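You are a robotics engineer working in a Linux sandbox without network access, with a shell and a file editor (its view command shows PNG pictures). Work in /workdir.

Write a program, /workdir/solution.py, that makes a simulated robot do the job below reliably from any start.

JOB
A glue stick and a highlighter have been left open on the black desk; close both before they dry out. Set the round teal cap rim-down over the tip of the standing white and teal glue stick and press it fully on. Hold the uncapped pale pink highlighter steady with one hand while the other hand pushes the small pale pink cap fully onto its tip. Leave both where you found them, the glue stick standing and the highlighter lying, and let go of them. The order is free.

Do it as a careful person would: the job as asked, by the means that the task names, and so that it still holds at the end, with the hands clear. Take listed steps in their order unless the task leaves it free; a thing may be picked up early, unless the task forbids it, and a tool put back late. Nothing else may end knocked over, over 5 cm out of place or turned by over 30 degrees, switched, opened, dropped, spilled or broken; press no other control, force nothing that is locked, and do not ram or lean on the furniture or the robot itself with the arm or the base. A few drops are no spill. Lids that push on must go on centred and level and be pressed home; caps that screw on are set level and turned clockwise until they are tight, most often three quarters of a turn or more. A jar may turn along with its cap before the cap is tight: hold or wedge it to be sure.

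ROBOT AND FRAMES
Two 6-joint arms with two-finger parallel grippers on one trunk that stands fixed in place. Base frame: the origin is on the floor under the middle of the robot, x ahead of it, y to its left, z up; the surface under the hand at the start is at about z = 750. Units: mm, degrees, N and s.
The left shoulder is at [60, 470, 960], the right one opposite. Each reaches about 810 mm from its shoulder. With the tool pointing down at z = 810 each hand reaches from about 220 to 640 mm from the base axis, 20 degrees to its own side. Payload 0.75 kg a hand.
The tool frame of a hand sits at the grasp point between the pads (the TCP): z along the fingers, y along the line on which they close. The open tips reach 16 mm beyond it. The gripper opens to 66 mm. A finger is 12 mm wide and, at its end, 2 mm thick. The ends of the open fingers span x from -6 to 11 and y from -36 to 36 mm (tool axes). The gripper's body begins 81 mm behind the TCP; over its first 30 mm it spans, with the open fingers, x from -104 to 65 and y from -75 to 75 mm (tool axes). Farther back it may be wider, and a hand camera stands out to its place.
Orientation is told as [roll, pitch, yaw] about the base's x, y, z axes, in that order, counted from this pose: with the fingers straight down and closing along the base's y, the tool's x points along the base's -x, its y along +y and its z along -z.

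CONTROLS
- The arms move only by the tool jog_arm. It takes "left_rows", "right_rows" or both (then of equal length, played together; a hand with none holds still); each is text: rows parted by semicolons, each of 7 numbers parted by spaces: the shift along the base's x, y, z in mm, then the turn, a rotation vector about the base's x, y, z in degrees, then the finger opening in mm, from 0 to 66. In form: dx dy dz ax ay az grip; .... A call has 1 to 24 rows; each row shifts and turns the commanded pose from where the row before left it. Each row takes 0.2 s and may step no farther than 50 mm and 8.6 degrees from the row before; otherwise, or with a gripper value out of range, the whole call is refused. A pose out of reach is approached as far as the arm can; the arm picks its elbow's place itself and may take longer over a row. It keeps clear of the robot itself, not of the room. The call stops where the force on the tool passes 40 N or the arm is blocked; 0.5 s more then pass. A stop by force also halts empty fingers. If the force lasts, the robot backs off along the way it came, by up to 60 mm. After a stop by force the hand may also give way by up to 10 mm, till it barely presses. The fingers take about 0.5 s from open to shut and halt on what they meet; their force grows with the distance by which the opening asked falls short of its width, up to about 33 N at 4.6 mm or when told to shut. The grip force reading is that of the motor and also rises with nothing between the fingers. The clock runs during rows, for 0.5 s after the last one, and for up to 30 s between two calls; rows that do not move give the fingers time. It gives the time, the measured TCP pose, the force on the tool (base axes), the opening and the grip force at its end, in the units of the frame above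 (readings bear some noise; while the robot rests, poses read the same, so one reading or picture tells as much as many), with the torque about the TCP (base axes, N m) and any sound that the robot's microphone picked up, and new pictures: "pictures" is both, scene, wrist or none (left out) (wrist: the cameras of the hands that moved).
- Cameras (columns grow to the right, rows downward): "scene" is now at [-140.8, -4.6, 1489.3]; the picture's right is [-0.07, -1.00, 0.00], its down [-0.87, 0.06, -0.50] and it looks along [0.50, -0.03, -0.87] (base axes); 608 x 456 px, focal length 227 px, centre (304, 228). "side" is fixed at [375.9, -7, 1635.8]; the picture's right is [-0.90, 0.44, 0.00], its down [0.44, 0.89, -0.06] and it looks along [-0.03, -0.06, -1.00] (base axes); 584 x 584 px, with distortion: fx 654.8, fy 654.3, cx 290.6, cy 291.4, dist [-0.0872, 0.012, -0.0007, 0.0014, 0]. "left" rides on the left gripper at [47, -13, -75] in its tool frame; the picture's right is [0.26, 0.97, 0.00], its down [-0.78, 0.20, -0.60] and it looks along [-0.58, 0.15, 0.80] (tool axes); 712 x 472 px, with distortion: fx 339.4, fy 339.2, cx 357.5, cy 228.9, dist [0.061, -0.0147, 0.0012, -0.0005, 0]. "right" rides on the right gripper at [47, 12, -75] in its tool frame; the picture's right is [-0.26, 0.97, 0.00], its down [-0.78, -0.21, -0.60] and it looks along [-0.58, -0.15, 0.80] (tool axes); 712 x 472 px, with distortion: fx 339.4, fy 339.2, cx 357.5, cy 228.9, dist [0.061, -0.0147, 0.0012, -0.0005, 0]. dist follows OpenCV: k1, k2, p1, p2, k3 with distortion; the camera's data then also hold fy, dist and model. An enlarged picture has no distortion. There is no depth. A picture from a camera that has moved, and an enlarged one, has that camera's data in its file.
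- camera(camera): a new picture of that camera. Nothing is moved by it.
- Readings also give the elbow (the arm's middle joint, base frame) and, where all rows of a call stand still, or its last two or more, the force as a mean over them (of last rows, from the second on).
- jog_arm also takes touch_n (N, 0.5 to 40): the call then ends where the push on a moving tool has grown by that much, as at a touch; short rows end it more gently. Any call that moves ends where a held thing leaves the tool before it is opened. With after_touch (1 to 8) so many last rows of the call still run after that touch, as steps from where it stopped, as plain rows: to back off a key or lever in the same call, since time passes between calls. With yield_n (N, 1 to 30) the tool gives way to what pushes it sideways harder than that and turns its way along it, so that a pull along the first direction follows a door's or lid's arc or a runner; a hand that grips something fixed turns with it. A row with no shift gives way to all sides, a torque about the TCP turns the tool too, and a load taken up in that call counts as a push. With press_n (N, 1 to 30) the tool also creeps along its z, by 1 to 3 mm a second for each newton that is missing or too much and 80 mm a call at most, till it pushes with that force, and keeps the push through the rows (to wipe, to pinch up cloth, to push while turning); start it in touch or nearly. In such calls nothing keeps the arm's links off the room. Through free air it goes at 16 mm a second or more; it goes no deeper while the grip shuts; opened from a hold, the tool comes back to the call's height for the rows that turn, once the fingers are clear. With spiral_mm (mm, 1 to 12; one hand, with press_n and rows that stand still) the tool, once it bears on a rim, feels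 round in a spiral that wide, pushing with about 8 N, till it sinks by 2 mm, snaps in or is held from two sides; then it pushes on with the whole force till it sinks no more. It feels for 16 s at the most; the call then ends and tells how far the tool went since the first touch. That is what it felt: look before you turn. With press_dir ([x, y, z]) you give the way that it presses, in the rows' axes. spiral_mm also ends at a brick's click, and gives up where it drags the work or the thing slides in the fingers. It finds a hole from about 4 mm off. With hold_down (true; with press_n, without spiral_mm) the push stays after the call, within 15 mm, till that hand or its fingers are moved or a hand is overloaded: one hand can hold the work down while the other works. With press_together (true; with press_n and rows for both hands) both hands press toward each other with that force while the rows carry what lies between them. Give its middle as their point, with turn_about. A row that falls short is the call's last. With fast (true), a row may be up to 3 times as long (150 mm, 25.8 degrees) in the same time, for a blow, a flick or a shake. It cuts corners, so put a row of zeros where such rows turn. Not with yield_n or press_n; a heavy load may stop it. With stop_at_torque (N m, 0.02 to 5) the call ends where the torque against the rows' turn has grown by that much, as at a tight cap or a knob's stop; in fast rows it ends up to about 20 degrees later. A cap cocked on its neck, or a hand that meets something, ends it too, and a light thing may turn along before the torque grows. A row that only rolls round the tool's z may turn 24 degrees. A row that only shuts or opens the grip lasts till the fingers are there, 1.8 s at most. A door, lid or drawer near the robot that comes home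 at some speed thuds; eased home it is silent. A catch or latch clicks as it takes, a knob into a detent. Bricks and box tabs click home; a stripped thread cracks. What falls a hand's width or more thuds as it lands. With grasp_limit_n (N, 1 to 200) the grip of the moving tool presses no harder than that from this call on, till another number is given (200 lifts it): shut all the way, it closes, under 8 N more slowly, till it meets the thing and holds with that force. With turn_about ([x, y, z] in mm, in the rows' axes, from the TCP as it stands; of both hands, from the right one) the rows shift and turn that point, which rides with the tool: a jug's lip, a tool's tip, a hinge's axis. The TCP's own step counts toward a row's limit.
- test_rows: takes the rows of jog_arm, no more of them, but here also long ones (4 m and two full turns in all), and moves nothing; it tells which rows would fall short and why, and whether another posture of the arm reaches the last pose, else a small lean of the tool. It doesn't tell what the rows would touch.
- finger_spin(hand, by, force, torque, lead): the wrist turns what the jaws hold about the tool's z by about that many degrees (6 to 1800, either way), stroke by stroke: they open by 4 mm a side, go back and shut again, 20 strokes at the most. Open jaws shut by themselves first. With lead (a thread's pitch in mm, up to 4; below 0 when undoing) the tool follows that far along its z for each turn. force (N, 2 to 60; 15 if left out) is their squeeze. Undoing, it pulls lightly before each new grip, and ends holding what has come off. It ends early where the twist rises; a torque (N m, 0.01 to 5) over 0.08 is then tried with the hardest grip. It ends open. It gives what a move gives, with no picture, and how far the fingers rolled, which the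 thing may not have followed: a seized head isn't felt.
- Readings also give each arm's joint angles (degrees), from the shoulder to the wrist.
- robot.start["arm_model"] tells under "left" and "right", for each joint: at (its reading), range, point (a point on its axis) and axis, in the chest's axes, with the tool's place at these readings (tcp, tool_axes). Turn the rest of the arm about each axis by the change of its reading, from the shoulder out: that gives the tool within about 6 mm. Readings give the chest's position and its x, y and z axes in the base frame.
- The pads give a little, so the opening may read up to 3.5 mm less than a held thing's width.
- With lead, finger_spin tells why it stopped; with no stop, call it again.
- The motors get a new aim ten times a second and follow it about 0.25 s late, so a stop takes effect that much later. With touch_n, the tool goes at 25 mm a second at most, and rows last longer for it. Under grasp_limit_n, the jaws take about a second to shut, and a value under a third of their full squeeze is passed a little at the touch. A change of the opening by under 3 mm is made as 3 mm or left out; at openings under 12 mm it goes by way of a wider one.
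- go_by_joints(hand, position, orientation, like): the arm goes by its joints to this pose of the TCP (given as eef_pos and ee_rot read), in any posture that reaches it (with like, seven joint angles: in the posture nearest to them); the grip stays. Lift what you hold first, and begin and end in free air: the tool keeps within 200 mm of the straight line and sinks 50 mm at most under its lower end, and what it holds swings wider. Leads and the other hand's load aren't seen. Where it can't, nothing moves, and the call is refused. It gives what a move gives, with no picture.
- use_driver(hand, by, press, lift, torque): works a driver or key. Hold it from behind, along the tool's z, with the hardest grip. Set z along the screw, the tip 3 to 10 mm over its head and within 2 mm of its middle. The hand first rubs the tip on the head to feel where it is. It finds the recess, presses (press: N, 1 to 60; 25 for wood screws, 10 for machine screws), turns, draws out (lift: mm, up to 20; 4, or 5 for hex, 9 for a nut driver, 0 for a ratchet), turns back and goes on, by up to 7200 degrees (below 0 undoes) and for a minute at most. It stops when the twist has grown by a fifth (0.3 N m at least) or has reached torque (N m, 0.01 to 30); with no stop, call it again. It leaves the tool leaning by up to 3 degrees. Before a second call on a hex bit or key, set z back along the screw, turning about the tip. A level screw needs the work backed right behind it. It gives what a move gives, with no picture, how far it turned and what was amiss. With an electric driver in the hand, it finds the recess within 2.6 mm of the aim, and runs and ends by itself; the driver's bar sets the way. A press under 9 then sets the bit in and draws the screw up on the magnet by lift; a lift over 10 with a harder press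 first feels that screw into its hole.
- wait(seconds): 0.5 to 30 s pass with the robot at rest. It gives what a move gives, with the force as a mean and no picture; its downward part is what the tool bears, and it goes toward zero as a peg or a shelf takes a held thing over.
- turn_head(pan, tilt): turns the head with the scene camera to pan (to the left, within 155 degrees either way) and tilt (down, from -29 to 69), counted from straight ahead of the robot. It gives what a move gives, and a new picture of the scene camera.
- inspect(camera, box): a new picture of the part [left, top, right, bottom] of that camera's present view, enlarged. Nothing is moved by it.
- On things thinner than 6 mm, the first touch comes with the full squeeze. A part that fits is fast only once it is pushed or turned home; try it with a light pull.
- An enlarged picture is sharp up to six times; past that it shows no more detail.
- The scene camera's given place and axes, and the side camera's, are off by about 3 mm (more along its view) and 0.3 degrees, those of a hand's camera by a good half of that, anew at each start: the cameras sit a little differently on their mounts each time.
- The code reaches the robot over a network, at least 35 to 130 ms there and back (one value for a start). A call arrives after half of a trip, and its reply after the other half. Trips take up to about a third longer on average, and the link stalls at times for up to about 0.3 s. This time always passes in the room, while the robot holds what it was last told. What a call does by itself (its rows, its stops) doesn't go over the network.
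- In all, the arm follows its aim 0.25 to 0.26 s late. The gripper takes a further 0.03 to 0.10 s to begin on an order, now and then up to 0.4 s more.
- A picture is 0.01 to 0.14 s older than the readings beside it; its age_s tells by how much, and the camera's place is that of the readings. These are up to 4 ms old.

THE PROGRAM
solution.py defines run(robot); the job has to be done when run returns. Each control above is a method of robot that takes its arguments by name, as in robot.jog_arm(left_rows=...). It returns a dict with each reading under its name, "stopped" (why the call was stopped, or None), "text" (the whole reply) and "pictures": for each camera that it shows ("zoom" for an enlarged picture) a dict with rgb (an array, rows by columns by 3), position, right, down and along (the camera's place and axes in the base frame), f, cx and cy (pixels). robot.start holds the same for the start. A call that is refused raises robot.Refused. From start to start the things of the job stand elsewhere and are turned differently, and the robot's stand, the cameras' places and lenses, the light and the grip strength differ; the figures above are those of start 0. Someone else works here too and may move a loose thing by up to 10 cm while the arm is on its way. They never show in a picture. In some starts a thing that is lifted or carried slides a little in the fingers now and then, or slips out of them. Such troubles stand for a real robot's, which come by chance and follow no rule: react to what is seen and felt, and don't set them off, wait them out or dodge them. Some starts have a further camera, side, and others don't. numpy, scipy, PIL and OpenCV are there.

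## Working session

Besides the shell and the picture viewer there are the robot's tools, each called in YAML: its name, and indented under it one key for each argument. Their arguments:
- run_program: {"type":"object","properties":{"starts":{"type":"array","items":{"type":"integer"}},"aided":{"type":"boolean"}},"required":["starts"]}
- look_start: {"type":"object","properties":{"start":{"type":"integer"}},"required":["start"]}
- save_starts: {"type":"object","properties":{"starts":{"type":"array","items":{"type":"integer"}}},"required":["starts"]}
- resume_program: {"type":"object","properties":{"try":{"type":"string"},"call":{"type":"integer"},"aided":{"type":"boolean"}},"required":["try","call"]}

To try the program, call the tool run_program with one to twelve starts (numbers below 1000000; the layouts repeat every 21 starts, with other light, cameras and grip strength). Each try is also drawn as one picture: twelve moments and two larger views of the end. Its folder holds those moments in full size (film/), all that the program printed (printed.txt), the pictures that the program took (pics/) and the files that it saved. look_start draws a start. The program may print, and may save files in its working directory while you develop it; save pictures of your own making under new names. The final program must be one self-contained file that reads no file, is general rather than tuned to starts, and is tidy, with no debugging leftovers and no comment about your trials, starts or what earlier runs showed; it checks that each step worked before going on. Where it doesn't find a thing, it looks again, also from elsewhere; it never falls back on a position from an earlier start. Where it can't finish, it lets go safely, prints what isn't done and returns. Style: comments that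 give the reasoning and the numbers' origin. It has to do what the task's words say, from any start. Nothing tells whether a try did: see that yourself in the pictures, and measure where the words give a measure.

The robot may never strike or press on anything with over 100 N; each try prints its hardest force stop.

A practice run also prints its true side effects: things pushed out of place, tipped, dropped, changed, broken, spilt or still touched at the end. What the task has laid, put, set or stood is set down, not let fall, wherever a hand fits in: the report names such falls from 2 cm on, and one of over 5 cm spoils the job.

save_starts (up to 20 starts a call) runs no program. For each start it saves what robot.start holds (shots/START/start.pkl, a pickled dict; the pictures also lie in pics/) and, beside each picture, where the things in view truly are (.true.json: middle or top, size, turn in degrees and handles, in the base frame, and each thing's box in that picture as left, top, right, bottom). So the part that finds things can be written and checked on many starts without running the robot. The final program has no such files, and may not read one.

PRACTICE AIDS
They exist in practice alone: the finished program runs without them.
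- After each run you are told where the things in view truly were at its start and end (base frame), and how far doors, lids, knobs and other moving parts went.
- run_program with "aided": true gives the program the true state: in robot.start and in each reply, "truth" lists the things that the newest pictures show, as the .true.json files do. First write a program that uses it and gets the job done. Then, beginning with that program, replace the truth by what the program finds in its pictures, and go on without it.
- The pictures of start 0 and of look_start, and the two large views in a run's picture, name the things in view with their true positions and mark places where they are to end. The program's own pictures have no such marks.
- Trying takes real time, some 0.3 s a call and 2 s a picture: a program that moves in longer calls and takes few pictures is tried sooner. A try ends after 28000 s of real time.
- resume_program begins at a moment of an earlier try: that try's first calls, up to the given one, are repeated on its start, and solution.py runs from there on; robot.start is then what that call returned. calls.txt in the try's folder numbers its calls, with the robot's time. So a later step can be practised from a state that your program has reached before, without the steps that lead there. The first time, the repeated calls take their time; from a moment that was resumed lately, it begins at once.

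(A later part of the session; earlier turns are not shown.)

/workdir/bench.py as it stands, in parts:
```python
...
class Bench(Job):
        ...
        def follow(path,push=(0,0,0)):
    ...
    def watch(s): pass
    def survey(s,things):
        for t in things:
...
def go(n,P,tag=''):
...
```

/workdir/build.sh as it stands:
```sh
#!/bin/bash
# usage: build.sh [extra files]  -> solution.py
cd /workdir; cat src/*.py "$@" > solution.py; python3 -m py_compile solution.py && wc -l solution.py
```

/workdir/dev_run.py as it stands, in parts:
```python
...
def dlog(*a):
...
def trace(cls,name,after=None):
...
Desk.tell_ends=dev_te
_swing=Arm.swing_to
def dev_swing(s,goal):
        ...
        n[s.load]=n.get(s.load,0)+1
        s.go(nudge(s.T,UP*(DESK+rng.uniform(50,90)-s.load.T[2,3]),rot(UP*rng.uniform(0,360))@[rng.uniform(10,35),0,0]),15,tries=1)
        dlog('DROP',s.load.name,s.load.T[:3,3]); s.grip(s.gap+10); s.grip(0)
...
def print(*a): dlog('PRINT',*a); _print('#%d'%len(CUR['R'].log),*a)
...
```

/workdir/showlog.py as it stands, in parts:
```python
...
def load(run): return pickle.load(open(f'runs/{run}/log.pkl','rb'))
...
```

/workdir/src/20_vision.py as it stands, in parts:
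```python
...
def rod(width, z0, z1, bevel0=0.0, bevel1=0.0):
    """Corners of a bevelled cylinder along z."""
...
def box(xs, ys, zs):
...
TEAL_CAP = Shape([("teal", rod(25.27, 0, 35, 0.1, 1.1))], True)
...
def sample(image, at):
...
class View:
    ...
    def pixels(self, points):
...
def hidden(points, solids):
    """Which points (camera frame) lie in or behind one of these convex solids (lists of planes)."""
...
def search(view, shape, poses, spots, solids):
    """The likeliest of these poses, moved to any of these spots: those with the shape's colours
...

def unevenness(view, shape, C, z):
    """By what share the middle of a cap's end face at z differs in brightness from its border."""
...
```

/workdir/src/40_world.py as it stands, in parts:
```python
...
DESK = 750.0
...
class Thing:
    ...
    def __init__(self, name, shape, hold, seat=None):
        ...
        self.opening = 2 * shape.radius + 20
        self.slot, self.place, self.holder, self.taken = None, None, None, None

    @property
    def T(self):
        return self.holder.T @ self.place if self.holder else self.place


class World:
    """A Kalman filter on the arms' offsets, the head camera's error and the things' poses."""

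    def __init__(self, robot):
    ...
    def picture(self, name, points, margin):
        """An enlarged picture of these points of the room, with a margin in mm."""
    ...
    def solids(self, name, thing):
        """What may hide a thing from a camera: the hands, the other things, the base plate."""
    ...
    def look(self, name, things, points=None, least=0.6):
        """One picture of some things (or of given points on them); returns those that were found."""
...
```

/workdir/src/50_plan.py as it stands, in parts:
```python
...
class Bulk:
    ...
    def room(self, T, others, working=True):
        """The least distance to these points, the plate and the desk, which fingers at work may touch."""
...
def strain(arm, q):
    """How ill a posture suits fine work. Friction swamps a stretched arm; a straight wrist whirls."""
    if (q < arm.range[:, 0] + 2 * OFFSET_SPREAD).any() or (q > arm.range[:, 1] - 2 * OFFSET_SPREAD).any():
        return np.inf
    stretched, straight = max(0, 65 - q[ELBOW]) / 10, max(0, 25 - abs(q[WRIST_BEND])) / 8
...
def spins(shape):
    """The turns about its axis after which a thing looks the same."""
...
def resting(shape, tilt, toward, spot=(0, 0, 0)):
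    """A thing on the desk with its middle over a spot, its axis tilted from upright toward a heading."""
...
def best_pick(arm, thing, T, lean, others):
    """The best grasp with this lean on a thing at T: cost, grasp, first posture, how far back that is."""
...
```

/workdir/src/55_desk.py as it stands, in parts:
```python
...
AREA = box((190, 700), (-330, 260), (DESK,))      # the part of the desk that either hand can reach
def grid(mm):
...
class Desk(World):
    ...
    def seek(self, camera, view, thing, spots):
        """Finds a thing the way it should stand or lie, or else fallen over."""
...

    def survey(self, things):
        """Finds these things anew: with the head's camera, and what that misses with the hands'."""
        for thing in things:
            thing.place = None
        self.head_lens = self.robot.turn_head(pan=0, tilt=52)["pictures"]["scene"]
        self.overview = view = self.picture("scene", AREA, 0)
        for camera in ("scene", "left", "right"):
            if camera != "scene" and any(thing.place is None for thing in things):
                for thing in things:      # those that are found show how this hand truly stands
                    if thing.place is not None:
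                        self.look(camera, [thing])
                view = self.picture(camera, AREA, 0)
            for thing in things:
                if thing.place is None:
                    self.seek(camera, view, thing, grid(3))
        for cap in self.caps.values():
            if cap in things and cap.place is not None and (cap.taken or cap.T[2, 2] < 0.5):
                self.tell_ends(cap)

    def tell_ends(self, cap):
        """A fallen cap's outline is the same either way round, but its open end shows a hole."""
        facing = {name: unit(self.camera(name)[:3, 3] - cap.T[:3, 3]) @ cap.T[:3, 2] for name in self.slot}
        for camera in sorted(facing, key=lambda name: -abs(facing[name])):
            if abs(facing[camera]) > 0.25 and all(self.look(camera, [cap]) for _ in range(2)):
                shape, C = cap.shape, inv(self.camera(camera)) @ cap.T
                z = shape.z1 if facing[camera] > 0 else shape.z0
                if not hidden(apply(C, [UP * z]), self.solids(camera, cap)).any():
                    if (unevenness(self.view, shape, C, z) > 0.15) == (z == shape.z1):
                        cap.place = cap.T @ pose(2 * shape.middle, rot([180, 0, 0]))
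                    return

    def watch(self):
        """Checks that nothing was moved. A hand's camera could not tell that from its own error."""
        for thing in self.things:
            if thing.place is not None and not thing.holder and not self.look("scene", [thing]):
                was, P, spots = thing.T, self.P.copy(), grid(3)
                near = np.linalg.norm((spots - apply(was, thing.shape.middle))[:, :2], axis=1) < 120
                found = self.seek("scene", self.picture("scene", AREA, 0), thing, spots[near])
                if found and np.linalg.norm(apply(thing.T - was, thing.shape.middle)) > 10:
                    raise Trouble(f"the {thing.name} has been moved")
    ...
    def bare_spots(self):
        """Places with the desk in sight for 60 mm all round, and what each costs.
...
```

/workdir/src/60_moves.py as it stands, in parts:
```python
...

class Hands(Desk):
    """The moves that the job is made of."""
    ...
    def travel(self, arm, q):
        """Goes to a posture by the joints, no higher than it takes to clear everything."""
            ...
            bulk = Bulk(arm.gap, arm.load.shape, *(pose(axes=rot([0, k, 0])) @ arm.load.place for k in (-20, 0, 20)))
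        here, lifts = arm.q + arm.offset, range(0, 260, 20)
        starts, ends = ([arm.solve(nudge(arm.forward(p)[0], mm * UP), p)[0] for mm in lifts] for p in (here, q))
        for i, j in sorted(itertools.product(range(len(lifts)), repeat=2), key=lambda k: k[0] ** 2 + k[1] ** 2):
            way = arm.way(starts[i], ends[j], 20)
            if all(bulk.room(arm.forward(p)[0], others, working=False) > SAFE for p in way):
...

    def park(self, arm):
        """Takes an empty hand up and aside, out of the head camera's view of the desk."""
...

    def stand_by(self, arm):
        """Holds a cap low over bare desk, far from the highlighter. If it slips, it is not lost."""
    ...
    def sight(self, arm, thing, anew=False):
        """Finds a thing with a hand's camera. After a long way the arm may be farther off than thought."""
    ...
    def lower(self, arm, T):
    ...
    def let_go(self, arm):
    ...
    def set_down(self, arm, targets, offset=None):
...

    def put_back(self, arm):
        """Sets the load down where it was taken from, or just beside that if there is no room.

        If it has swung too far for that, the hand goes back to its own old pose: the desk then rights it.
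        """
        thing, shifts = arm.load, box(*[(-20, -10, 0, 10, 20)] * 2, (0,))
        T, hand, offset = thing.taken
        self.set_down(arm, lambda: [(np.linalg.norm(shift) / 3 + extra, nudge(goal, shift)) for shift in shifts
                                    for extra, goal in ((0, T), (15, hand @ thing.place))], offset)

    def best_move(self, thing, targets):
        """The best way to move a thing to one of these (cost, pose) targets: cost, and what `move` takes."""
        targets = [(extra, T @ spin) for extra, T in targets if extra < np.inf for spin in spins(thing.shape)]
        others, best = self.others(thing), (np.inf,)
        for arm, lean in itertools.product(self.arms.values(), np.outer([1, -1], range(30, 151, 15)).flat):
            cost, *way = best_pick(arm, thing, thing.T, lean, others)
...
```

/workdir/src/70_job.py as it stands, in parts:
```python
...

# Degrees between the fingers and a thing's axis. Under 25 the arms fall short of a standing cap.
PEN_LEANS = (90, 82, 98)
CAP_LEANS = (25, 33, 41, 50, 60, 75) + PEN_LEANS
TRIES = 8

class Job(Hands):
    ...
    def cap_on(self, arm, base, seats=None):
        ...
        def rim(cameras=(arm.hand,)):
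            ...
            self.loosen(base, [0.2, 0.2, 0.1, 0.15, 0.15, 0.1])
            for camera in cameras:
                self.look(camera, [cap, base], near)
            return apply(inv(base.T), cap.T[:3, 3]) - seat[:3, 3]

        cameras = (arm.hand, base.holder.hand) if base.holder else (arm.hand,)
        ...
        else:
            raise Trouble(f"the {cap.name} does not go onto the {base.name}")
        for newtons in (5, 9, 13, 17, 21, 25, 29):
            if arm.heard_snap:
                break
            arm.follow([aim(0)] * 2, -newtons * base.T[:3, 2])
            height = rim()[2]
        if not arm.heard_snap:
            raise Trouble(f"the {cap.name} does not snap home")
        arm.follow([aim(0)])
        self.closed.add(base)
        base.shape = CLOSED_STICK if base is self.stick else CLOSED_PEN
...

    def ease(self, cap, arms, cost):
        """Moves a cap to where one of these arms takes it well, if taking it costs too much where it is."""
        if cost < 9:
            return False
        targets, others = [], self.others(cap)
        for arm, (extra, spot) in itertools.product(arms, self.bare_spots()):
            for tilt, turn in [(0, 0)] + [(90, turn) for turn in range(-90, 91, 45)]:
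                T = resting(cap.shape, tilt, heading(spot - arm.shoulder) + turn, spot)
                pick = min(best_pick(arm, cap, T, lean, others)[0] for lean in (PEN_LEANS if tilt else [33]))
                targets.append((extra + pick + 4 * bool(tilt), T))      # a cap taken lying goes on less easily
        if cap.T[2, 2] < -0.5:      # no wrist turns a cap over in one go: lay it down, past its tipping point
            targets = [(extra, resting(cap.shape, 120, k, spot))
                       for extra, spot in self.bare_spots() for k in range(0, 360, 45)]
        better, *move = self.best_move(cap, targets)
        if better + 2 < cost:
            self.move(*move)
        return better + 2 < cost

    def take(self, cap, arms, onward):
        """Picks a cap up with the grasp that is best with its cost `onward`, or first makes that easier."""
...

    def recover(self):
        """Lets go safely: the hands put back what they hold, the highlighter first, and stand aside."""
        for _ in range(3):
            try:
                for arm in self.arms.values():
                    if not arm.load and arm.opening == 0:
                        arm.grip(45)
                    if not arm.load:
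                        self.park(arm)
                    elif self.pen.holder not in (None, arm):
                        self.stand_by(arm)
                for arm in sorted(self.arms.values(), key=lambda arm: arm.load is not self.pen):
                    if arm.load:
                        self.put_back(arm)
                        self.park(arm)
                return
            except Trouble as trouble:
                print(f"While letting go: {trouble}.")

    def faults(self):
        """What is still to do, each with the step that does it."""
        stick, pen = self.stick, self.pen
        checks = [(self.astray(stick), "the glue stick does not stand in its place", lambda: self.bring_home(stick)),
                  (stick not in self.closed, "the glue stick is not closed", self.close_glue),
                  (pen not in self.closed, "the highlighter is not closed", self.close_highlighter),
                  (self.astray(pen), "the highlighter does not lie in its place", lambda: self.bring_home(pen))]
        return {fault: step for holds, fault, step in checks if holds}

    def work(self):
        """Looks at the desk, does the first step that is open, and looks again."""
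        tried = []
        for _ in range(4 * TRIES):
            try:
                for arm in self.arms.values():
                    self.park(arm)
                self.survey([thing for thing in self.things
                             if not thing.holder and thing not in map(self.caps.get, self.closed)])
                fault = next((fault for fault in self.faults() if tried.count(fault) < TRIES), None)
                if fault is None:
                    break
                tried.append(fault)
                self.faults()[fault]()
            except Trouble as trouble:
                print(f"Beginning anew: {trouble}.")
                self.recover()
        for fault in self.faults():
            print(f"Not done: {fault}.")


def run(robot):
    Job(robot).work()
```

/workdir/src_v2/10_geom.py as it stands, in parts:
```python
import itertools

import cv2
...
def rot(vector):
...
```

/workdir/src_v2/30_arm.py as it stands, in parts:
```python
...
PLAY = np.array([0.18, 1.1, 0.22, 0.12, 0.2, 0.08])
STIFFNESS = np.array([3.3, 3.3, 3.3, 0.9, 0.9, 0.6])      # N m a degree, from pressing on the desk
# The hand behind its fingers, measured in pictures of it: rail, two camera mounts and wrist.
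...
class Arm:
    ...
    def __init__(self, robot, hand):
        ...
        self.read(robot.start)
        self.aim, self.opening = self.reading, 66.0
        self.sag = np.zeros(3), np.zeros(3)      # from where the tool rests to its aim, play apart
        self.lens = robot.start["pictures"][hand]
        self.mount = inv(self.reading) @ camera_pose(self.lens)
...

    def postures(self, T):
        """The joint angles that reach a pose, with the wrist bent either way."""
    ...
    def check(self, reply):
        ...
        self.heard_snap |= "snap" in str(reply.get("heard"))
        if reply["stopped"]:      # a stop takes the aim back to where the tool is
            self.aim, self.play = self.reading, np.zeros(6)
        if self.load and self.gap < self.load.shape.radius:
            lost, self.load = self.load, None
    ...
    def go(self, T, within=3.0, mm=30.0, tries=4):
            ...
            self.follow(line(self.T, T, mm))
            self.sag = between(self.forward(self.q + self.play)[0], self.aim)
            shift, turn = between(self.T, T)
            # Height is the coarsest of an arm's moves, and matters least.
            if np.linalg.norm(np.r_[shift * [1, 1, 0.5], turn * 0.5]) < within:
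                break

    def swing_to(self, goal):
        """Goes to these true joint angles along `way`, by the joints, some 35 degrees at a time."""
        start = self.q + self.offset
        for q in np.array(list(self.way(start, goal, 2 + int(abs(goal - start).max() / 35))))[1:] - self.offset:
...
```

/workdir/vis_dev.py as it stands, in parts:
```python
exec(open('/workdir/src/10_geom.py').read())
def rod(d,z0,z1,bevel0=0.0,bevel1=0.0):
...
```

View /workdir/my/a.png

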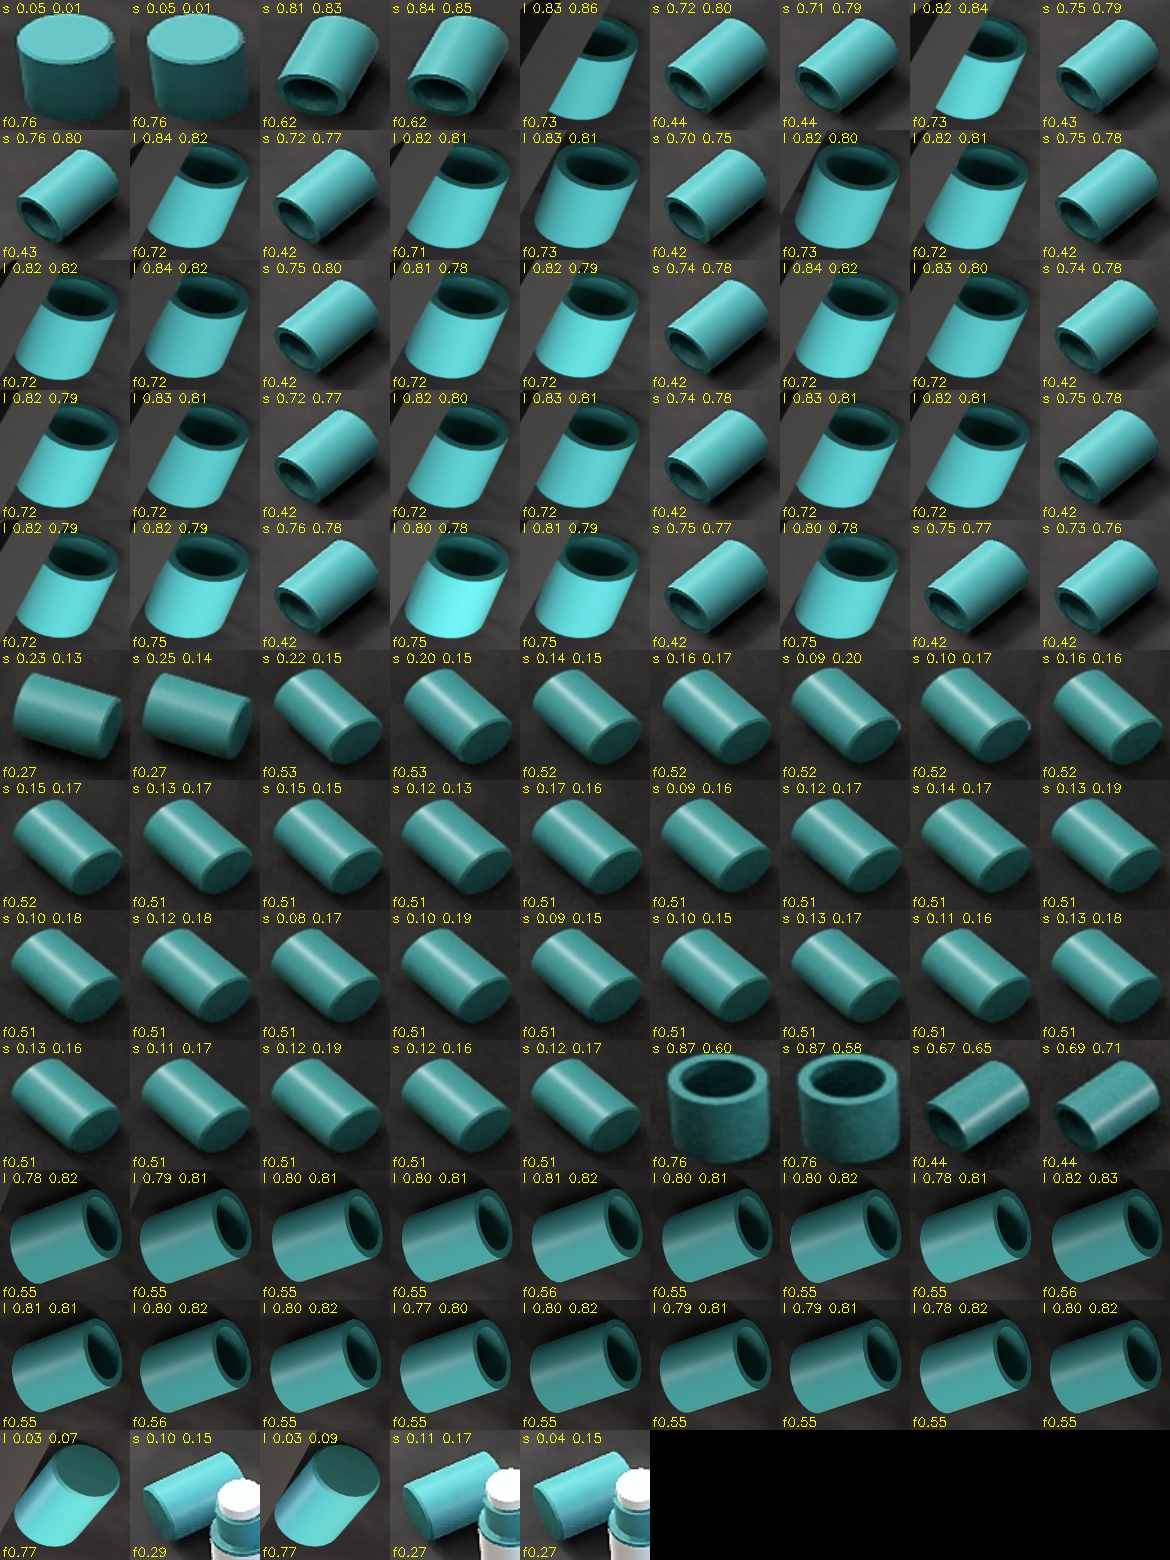

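```bash
cd /workdir && python3 - <<'E'
import re
def sub(f,a,b,n=1):
    s=open(f).read(); assert s.count(a)>=1,(f,a); assert n!=1 or s.count(a)==1,(f,a,s.count(a)); open(f,'w').write(s.replace(a,b))
f='src/20_vision.py'
s=open(f).read(); i=s.index('def unevenness')
open(f,'w').write(s[:i]+'''def shows_hole(view, shape, C, z):
    """Whether a round cap's end at z is open: part of a bore is under half as bright as its rim."""
    ring, light = rod(2 * shape.radius, z, z), view.rgb.sum(2)
    *disc, rim = (sample(light, view.pixels(apply(C, ring * [k, k, 1]))) for k in (0.15, 0.3, 0.45, 0.6, 0.86))
    return np.percentile(disc, 10) < 0.55 * np.median(rim)
''')
f='src/30_arm.py'
sub(f,'''        self.aim, self.opening = self.reading, 66.0
        self.sag = np.zeros(3), np.zeros(3)      # from where the tool rests to its aim, play apart
''','''        self.aim, self.opening = self.reading, 66.0
        self.sag = np.zeros((2, 3))      # the shift and turn from where the tool rests to its aim, play apart
''')
sub(f,'''        if reply["stopped"]:      # a stop takes the aim back to where the tool is
            self.aim, self.play = self.reading, np.zeros(6)
''','''        stop = reply["stopped"] or ("out of reach" in reply["text"] and "its aim was out of reach")
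        if stop:      # that takes the aim back to where the tool is
            self.aim, self.play, self.sag = self.reading, np.zeros(6), np.zeros((2, 3))
''')
sub(f,'''        if reply["stopped"]:
            raise Trouble(f"the {self.hand} arm was stopped: {reply['stopped']}")
''','''        if stop:
            raise Trouble(f"the {self.hand} arm was stopped: {stop}")

    def learn_sag(self):
        """Takes how far the tool rests from its aim for sag, but only so far: it may rest on something."""
        sag = np.array(between(self.forward(self.q + self.play)[0], self.aim))
        self.sag = sag / np.maximum(1, np.linalg.norm(sag, axis=1) / MOST_SAG)[:, None]
''')
sub(f,'''            self.sag = between(self.forward(self.q + self.play)[0], self.aim)
            shift, turn = between(self.T, T)
            # Height is the coarsest of an arm's moves, and matters least.
            if np.linalg.norm(np.r_[shift * [1, 1, 0.5], turn * 0.5]) < within:
                break
''','''            shift, turn = between(self.T, T)
            if np.linalg.norm(shift) > MOST_SAG[0] + 5:
                raise Trouble(f"the {self.hand} hand is held up on its way")
            self.learn_sag()
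            # Height is the coarsest of an arm's moves, and matters least.
            if np.linalg.norm(np.r_[shift * [1, 1, 0.5], turn * 0.5]) < within:
                break
''')
sub(f,'''        self.sag = between(self.forward(self.q + self.play)[0], self.aim)

    def grip''','''        self.learn_sag()

    def grip''')
sub(f,'''STIFFNESS = np''','''MOST_SAG = 22.0, 4.0      # mm and degrees: twice what a free hand comes to rest from its aim
STIFFNESS = np''')
sub(f,'''    def postures(self, T):''','''    def allows(self, q):
        """Whether a posture is well within the joints' ranges, and the arm not nearly straight."""
        margin = 3 * OFFSET_SPREAD
        return (q > self.range[:, 0] + margin).all() and (q < self.range[:, 1] - margin).all() and q[ELBOW] > 30

    def postures(self, T):''')
f='src/50_plan.py'
sub(f,'''    if (q < arm.range[:, 0] + 2 * OFFSET_SPREAD).any() or (q > arm.range[:, 1] - 2 * OFFSET_SPREAD).any():
''','''    if not arm.allows(q):
''')
E
python3 - <<'E'
import pickle
s=pickle.load(open('/workdir/shots/0/start.pkl','rb')); print(s['arm_model']['left']['range'])
E
grep -h ' swung' runs/02[123]*/dev.txt | python3 -c "
import sys,re,numpy as np
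q=np.array([re.search(r'q \[(.*?)\]',l).group(1).split() for l in sys.stdin],float); np.set_printoptions(precision=1,suppress=True); print(len(q)); print(np.percentile(q,[0,1,5,50,95,99,100],axis=0))"
```

```text
[[-175.0, 175.0], [-104.0, 70.0], [0.0, 0.0], [2.0, 178.0], [-175.0, 175.0], [-105.0, 126.0], [-175.0, 175.0]]
312
[[  20.3  -23.3   37.7  -31.3  -82.3 -126.8]
 [  27.2  -21.7   50.   -28.8  -65.6 -111. ]
 [  29.4  -21.1   67.3  -18.    20.2  -28.5]
 [  37.4   20.2  100.1   -0.7   60.     1.8]
 [  70.1   43.3  122.8   18.7   72.1   35. ]
 [  71.2   50.6  124.3   50.3   82.1   43. ]
 [  76.9   53.6  129.6   69.3   98.9   85.7]]
```

```bash
cd /workdir && python3 - <<'E'
import re
def sub(f,a,b,n=1):
    s=open(f).read(); assert s.count(a)>=1,(f,a); assert n!=1 or s.count(a)==1,(f,a,s.count(a)); open(f,'w').write(s.replace(a,b))
def block(f,start,end,new):
    s=open(f).read(); i=s.index(start); j=s.index(end,i) if end else len(s); open(f,'w').write(s[:i]+new+s[j:])
f='src/40_world.py'
sub(f,'''        self.slot, self.place, self.holder, self.taken = None, None, None, None

    @property
    def T(self):
        return self.holder.T @ self.place if self.holder else self.place
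''','''        self.slot, self.place, self.holder, self.taken = None, None, None, None
        self.fallen = False      # then its two ends may be mistaken for each other

    @property
    def T(self):
        return self.holder.T @ self.place if self.holder else self.place

    def turned_over(self, T):
        return T @ pose(2 * self.shape.middle, rot([180, 0, 0]))
''')
f='src/55_desk.py'
block(f,'    def survey','    def watch','''    def survey(self, things):
        """Finds these things anew: with the head's camera, and what that misses with the hands'."""
        before = {thing: thing.place for thing in things}
        for thing in things:
            thing.place = None
        self.head_lens = self.robot.turn_head(pan=0, tilt=52)["pictures"]["scene"]
        self.overview = view = self.picture("scene", AREA, 0)
        for camera in ("scene", "left", "right"):
            if camera != "scene" and any(thing.place is None for thing in things):
                for thing in things:      # those that are found show how this hand truly stands
                    if thing.place is not None:
                        self.look(camera, [thing])
                view = self.picture(camera, AREA, 0)
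            for thing in things:
                if thing.place is None:
                    self.seek(camera, view, thing, grid(3))
        for cap in self.caps.values():
            if cap in things and cap.place is not None:
                self.tell_ends(cap, before[cap])

    def tell_ends(self, cap, before):
        """A cap's outline is the same either way round. If it is as it was left, so are its ends.

        Of a fallen cap, the teal one shows its bore. The pink one shows none: it has to be tried.
        """
        along = 0 if before is None else cap.T[:3, 2] @ before[:3, 2]
        wrong = along < -0.7
        cap.fallen |= abs(along) < 0.7 and bool(cap.taken or cap.T[2, 2] < 0.5)
        for camera in self.slot if cap.fallen and cap is self.teal_cap else ():
            facing = unit(self.camera(camera)[:3, 3] - cap.T[:3, 3]) @ cap.T[:3, 2]
            if abs(facing) > 0.25 and all(self.look(camera, [cap]) for _ in range(2)):
                C, z = inv(self.camera(camera)) @ cap.T, cap.shape.z1 * (facing > 0)
                if not hidden(apply(C, [UP * z]), self.solids(camera, cap)).any():
                    wrong = shows_hole(self.view, cap.shape, C, z) == (facing > 0)
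                    break
        if wrong:
            cap.place = cap.turned_over(cap.place)

''')
f='src/60_moves.py'
block(f,'        here, lifts = arm.q','            way = arm.way','''
        def raised(p):
            above = (arm.solve(nudge(arm.forward(p)[0], mm * UP), p) for mm in range(20, 260, 20))
            return [p] + [higher for higher, miss in above if miss < 0.5 and arm.allows(higher)]

        starts, ends = raised(arm.q + arm.offset), raised(q)
        for i, j in sorted(itertools.product(range(len(starts)), range(len(ends))), key=np.linalg.norm):
''')
block(f,'    def park','    def stand_by','''    def park(self, arm, place=PARKING[0]):
        """Takes a hand up and aside, with its camera turned toward the middle of the desk."""
        side = np.sign(arm.shoulder[1])
        T = pose(np.multiply(place, [1, side, 1]), leaning(-30 * side, 10))
        if np.linalg.norm(np.r_[between(arm.T, T)]) > 50:
            self.travel(arm, min(arm.postures(T), key=lambda q: strain(arm, q)))

''')
sub(f,'''class Hands(Desk):''','''# The first leaves the head's camera a free view of the desk; from the others the hands' see more of it.
PARKING = (300, 330, 1000), (400, 200, 980), (260, 150, 980)


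class Hands(Desk):''')
block(f,'    def put_back','    def best_move','''    def put_back(self, arm):
        """Sets the load down where it was taken from, or just beside that if there is no room.

        If it has swung too far for that, the hand goes back to its own old pose: the desk then rights it.
        Failing all that, it is laid on any bare spot.
        """
        thing, shifts = arm.load, box(*[(-20, -10, 0, 10, 20)] * 2, (0,))
        T, hand, offset = thing.taken
        anywhere = [(50 + extra, resting(thing.shape, 90, k, spot) @ spin) for extra, spot in self.bare_spots()
                    for k in range(0, 360, 45) for spin in spins(thing.shape)]
        self.set_down(arm, lambda: anywhere + [(np.linalg.norm(shift) / 3 + extra, nudge(goal, shift))
                                               for extra, goal in ((0, T), (15, hand @ thing.place))
                                               for shift in shifts], offset)

''')
f='src/70_job.py'
sub(f,'''# Degrees between the fingers and a thing's axis. Under 25 the arms fall short of a standing cap.
PEN_LEANS = (90, 82, 98)
CAP_LEANS = (25, 33, 41, 50, 60, 75) + PEN_LEANS
''','''# Degrees between the fingers and a thing's axis. Under 25 the arms fall short of a standing cap;
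# over 60 the hand's camera sees too little of what is under the cap.
CAP_LEANS = (25, 33, 41, 50, 60)
PEN_LEANS = (90, 82, 98)
''')
sub(f,'''            for camera in cameras:
                self.look(camera, [cap, base], near)
            return''','''            for camera in cameras:
                if base not in self.look(camera, [cap, base], near) and camera == arm.hand:
                    self.sight(arm, base)
            return''')
sub(f,'''        else:
            raise Trouble(f"the {cap.name} does not go onto the {base.name}")
        for newtons in (5, 9, 13, 17, 21, 25, 29):
            if arm.heard_snap:
                break
            arm.follow([aim(0)] * 2, -newtons * base.T[:3, 2])
            height = rim()[2]
        if not arm.heard_snap:
            raise Trouble(f"the {cap.name} does not snap home")
''','''        else:
            if cap.fallen:      # the likeliest reason: this is its closed end
                cap.place, cap.taken = cap.turned_over(cap.place), (cap.turned_over(cap.taken[0]), *cap.taken[1:])
            raise Trouble(f"the {cap.name} does not go onto the {base.name}")
        newtons = 5
        while not arm.heard_snap:
            # Such caps take 25 N at the most. One that sinks past its seat is beside it.
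            if newtons > 30 or np.linalg.norm(rim()) > 6:
                raise Trouble(f"the {cap.name} does not snap home")
            arm.follow([aim(0)] * 2, -newtons * base.T[:3, 2])
            newtons += 4
''')
block(f,'    def ease','    def take','''    def ease(self, cap, arms, cost):
        """Moves a cap to where one of these arms takes it well, if taking it costs too much where it is."""
        if cost < 9:
            return False
        targets, others = [], self.others(cap)
        for arm, (extra, spot) in itertools.product(arms, self.bare_spots()):
            for tilt, turn in [(0, 0)] + [(90, turn) for turn in range(90, 271, 45)]:
                T = resting(cap.shape, tilt, heading(spot - arm.shoulder) + turn, spot)
                pick = best_pick(arm, cap, T, 60 if tilt else 33, others)[0]
                targets.append((extra + pick + 3 * bool(tilt), T))      # a cap taken lying goes on less easily
        if cap.T[2, 2] < -0.5:      # no wrist turns a cap over in one go: lay it down, past its tipping point
            targets = [(extra, resting(cap.shape, 120, k, spot))
                       for extra, spot in self.bare_spots() for k in range(0, 360, 45)]
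        better, *move = self.best_move(cap, targets)
        if better + 2 < cost:
            self.move(*move)
        return better + 2 < cost

''')
block(f,'    def recover','    def faults','''    def recover(self):
        """Lets go safely: the hands put back what they hold, the highlighter first, and stand aside."""
        for attempt in range(4):
            try:
                for arm in self.arms.values():
                    if not arm.load and arm.opening == 0:
                        arm.grip(45)
                    if not arm.load:
                        self.park(arm)
                    elif self.pen.holder not in (None, arm):
                        (self.stand_by if attempt < 2 else self.park)(arm)
                for arm in sorted(self.arms.values(), key=lambda arm: arm.load is not self.pen):
                    if arm.load:
                        self.put_back(arm)
                        self.park(arm)
                return True
            except Trouble as trouble:
                print(f"While letting go: {trouble}.")
        for arm in self.arms.values():      # the last resort: straight down, as it hangs
            with contextlib.suppress(Trouble):
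                if arm.load:
                    T = arm.load.T
                    self.lower(arm, nudge(T, UP * (DESK - apply(T, arm.load.shape.bounds)[:, 2].min())))
                    self.let_go(arm)
        return False

''')
block(f,'    def faults','def run','''    def faults(self):
        """What is still to do, each with the step that does it."""
        stick, pen = self.stick, self.pen
        checks = [(self.astray(stick), "the glue stick does not stand in its place", lambda: self.bring_home(stick)),
                  (stick not in self.closed, "the glue stick is not closed", self.close_glue),
                  (pen not in self.closed, "the highlighter is not closed", self.close_highlighter),
                  (self.astray(pen), "the highlighter does not lie in its place", lambda: self.bring_home(pen))]
        checks += [(thing.place is None, f"the closed {thing.name} is not to be seen", lambda: None)
                   for thing in self.closed]
        return {fault: step for holds, fault, step in checks if holds}

    def look_round(self):
        """Surveys the desk with the hands aside, and from other places too while something is missing."""
        things = [thing for thing in self.things if thing not in map(self.caps.get, self.closed)]
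        for place in PARKING:
            for arm in self.arms.values():
                self.park(arm, place)
            self.survey(things)
            things = [thing for thing in things if thing.place is None]
            if not things:
                break
        for arm in self.arms.values():
            self.park(arm)

    def work(self):
        """Looks at the desk, does the first step that is open, and looks again."""
        tried = []
        for _ in range(4 * TRIES):
            try:
                self.look_round()
                fault = next((fault for fault in self.faults() if tried.count(fault) < TRIES), None)
                if fault is None:
                    break
                tried.append(fault)
                self.faults()[fault]()
            except Trouble as trouble:
                print(f"Beginning anew: {trouble}.")
                if not self.recover():
                    break
        for fault in self.faults():
            print(f"Not done: {fault}.")


''')
sub('src/10_geom.py','import itertools\n','import contextlib\nimport itertools\n')
f='src/55_desk.py'
sub(f,'''        self.overview = view = self.picture("scene", AREA, 0)
        for camera in ("scene", "left", "right"):
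            if camera != "scene" and any(thing.place is None for thing in things):
                for thing in things:      # those''','''        self.overview = view = self.picture("scene", AREA, 0)
        for camera in ("scene", "left", "right"):
            if camera != "scene" and any(thing.place is None for thing in things):
                for thing in self.things:      # those''')
E
grep -n "lying\|way = \[" src_v2/70_job.py; python3 - <<'E'
exec(open('/workdir/devlib.py').read())
T=resting(TEAL_CAP,90,0); print(T[:3,2])
E
```

```text
83:            way = [heading(arm.shoulder - spot)]
85:            for worse, T, lean in ((0, standing(cap.shape, way)[0], 33), (3, lying(cap.shape, way)[0], 50)):
[1. 0. 0.]
```

```bash
cd /workdir && python3 - <<'E'
def sub(f,a,b,n=1):
    s=open(f).read(); assert s.count(a)>=1,(f,a); assert n!=1 or s.count(a)==1,(f,a,s.count(a)); open(f,'w').write(s.replace(a,b))
def block(f,start,end,new):
    s=open(f).read(); i=s.index(start); j=s.index(end,i) if end else len(s); open(f,'w').write(s[:i]+new+s[j:])
f='src/55_desk.py'
sub(f,'''        self.overview = view = self.picture("scene", AREA, 0)
''','''        view = self.picture("scene", AREA, 0)
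        if len(things) >= len(self.things) - 2 * 0 and False:
            pass
''')
sub(f,'''        if len(things) >= len(self.things) - 2 * 0 and False:
            pass
''','''        self.overview = self.overview or view      # taken with the hands aside
''')
sub('src/70_job.py','''        things = [thing for thing in self.things if thing not in map(self.caps.get, self.closed)]
''','''        things = [thing for thing in self.things if thing not in map(self.caps.get, self.closed)]
        self.overview = None
''')
f='dev_run.py'
block(f,'DROPS=2','_swing=Arm','''DROPS=0
_un=shows_hole
def shows_hole(view,shape,C,z):
    v=_un(view,shape,C,z); dlog('   END z',z,'hole',v); CUR['R'].log[-1][1]['end']=(shape.is_round,C,z,v); return v
trace(Desk,'tell_ends',lambda s,cap,before: cap.fallen and dlog('   ends',cap.name,cap.T[:3,2]))
''')
sub(f,'''        s.go(nudge(s.T,UP*(DESK+rng.uniform(50,90)-s.load.T[2,3]),rot(UP*rng.uniform(0,360))@[rng.uniform(10,35),0,0]),15,tries=1)''','''        s.go(nudge(s.T,UP*(DESK+rng.uniform(50,90)-s.load.T[2,3]),s.T[:3,1]*rng.choice([-1,1])*rng.uniform(8,15)),15,tries=1)''')
E
cat > benchall.sh <<'E'
#!/bin/bash
# usage: benchall.sh MODE [layouts]
cd /workdir; M=$1; shift; L=${@:-$(seq 0 20)}; A=(); B=(); i=0
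for n in $L; do if (( i++ % 2 )); then A+=($n); else B+=($n); fi; done
OMP_NUM_THREADS=1 timeout 560 python3 bench.py $M ${A[@]} > b1.txt 2>&1 &
OMP_NUM_THREADS=1 timeout 560 python3 bench.py $M ${B[@]} > b2.txt 2>&1; wait; sort -n b1.txt b2.txt | cut -c1-330
E
chmod +x benchall.sh; sed -i 's/    def survey(s,things):/    def survey(s,things):\n        s.overview=View(OV)/' bench.py; ./benchall.sh -
```

```text
0  | l:teal@41 on[494 -74] e66 l:pink@41 wait[644 91 820] r:high@98 on[435 -50] e79 | teal 21 let_go high 16 pick pink 15 let_go | top 195 8s 
1  | l:teal@25 on[454 -28] e64 l:pink@33 wait[610 125 820] r:high@98 on[400 -50] e73 | glue 23 pick teal 21 let_go high 17 pick pink 15 let_go | top 195 8s 
2  | r:teal@41 on[568 -66] e82 l:pink@41 wait[644 91 820] r:high@98 on[470 -50] e73 | pink 15 let_go high 17 pick teal 21 let_go | top 195 8s 
3  | r:teal@25 on[463 -106] e94 l:pink@41 wait[609 56 820] r:high@98 on[400 -85] e74 | glue 19 pick teal 21 let_go pink 15 let_go high 17 pick | top 195 8s 
4  | l:teal@33 on[419 16] e94 r:pink@30 l:pink@25 wait[576 160 820] r:high@98 on[400 -50] e60 | glue 23 pick teal 22 let_go high 15 pick pink 15 let_go | top 215 15s 
5  | l:teal@25 on[470  9] e71 l:pink@25 wait[576 160 820] r:high@98 on[400 -15] e71 | teal 21 let_go pink 15 let_go high 19 travel | top 195 9s 
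6  | l:teal@25 on[323 -20] e91 r:pink@30 l:pink@25 wait[505 160 820] r:high@98 on[470 55] e71 | teal 21 let_go glue 19 lower pink 15 let_go high 12 pick | top 259 14s 
7  | l:teal@25 on[395 -3] e84 l:pink@25 wait[540 125 820] r:high@98 on[330 -15] e71 | glue 19 pick teal 21 let_go pink 15 let_go high 17 travel | top 235 7s 
8  | l:teal@33 on[438 -17] e83 r:pink@30 l:pink@25 wait[576 160 820] r:high@98 on[400 -50] e60 | glue 21 lower teal 21 let_go pink 15 let_go high 16 pick | top 195 13s 
9  | l:teal@41 on[533 -22] e71 l:pink@25 wait[611 125 820] r:high@98 on[470 20] e67 | teal 21 let_go high 21 travel pink 15 let_go | top 235 9s 
10  | l:teal@25 on[393 36] e93 l:pink@33 wait[575 160 820] r:high@98 on[470 20] e79 | glue 22 pick teal 21 let_go high 17 travel pink 15 let_go | top 215 7s 
11  | l:teal@33 on[462 -44] e71 l:pink@25 wait[576 160 820] r:high@98 on[400 -15] e71 | teal 21 let_go high 17 travel pink 15 let_go | top 195 9s 
12  | l:teal@25 on[393 68] e100 l:pink@25 wait[541 195 820] r:high@98 on[400 -15] e71 | glue 24 pick teal 21 let_go high 20 travel pink 15 let_go | top 215 9s 
13  | l:teal@41 on[543 -10] e72 l:pink@41 wait[644 91 820] r:high@98 on[470 -50] e73 | teal 22 let_go high 17 pick pink 15 let_go | top 215 8s 
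14  | l:teal@33 on[387 -27] e90 r:pink@45 l:pink@33 wait[575 90 820] r:high@98 on[400 -85] e62 | glue 21 let_go teal 21 let_go high 15 pick pink 15 let_go | top 195 13s 
15  | r:teal@50 on[448 108] e75 l:pink@25 wait[541 195 820] r:high@98 on[435 55] e83 | pink 15 let_go high 19 pick glue 9 pick teal 21 let_go | top 235 34s 
16  | l:teal@25 on[380 43] e97 l:pink@25 wait[541 195 820] r:high@98 on[400 -15] e71 | glue 11 pick teal 21 let_go high 17 travel pink 15 let_go | top 195 7s 
17  | l:teal@25 on[358 12] e94 r:pink@30 l:pink@41 wait[609 126 820] r:high@98 on[365 -50] e87 | teal 21 let_go glue 18 pick high 13 pick pink 15 let_go | top 216 13s 
18  | l:teal@25 on[373 18] e93 l:pink@33 wait[575 160 820] r:high@98 on[435 -15] e77 | glue 15 pick teal 21 let_go pink 15 let_go high 17 pick | top 195 7s 
19  | l:teal@50 on[443 59] e68 l:pink@41 wait[609 126 820] r:high@98 on[435 -15] e88 | glue 18 pick teal 21 let_go high 15 pick pink 15 let_go | top 216 8s 
20  | r:teal@41 on[440 68] e78 l:pink@41 wait[609 126 820] r:high@98 on[470 20] e90 | pink 15 let_go high 17 pick teal 22 let_go | top 235 8s 
```

```bash
cd /workdir && ./build.sh dev_run.py && grep -n "^DROPS" solution.py && rm -rf src_v3 && cp -r src src_v3
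```

```text
1505 solution.py
1482:DROPS=0
```

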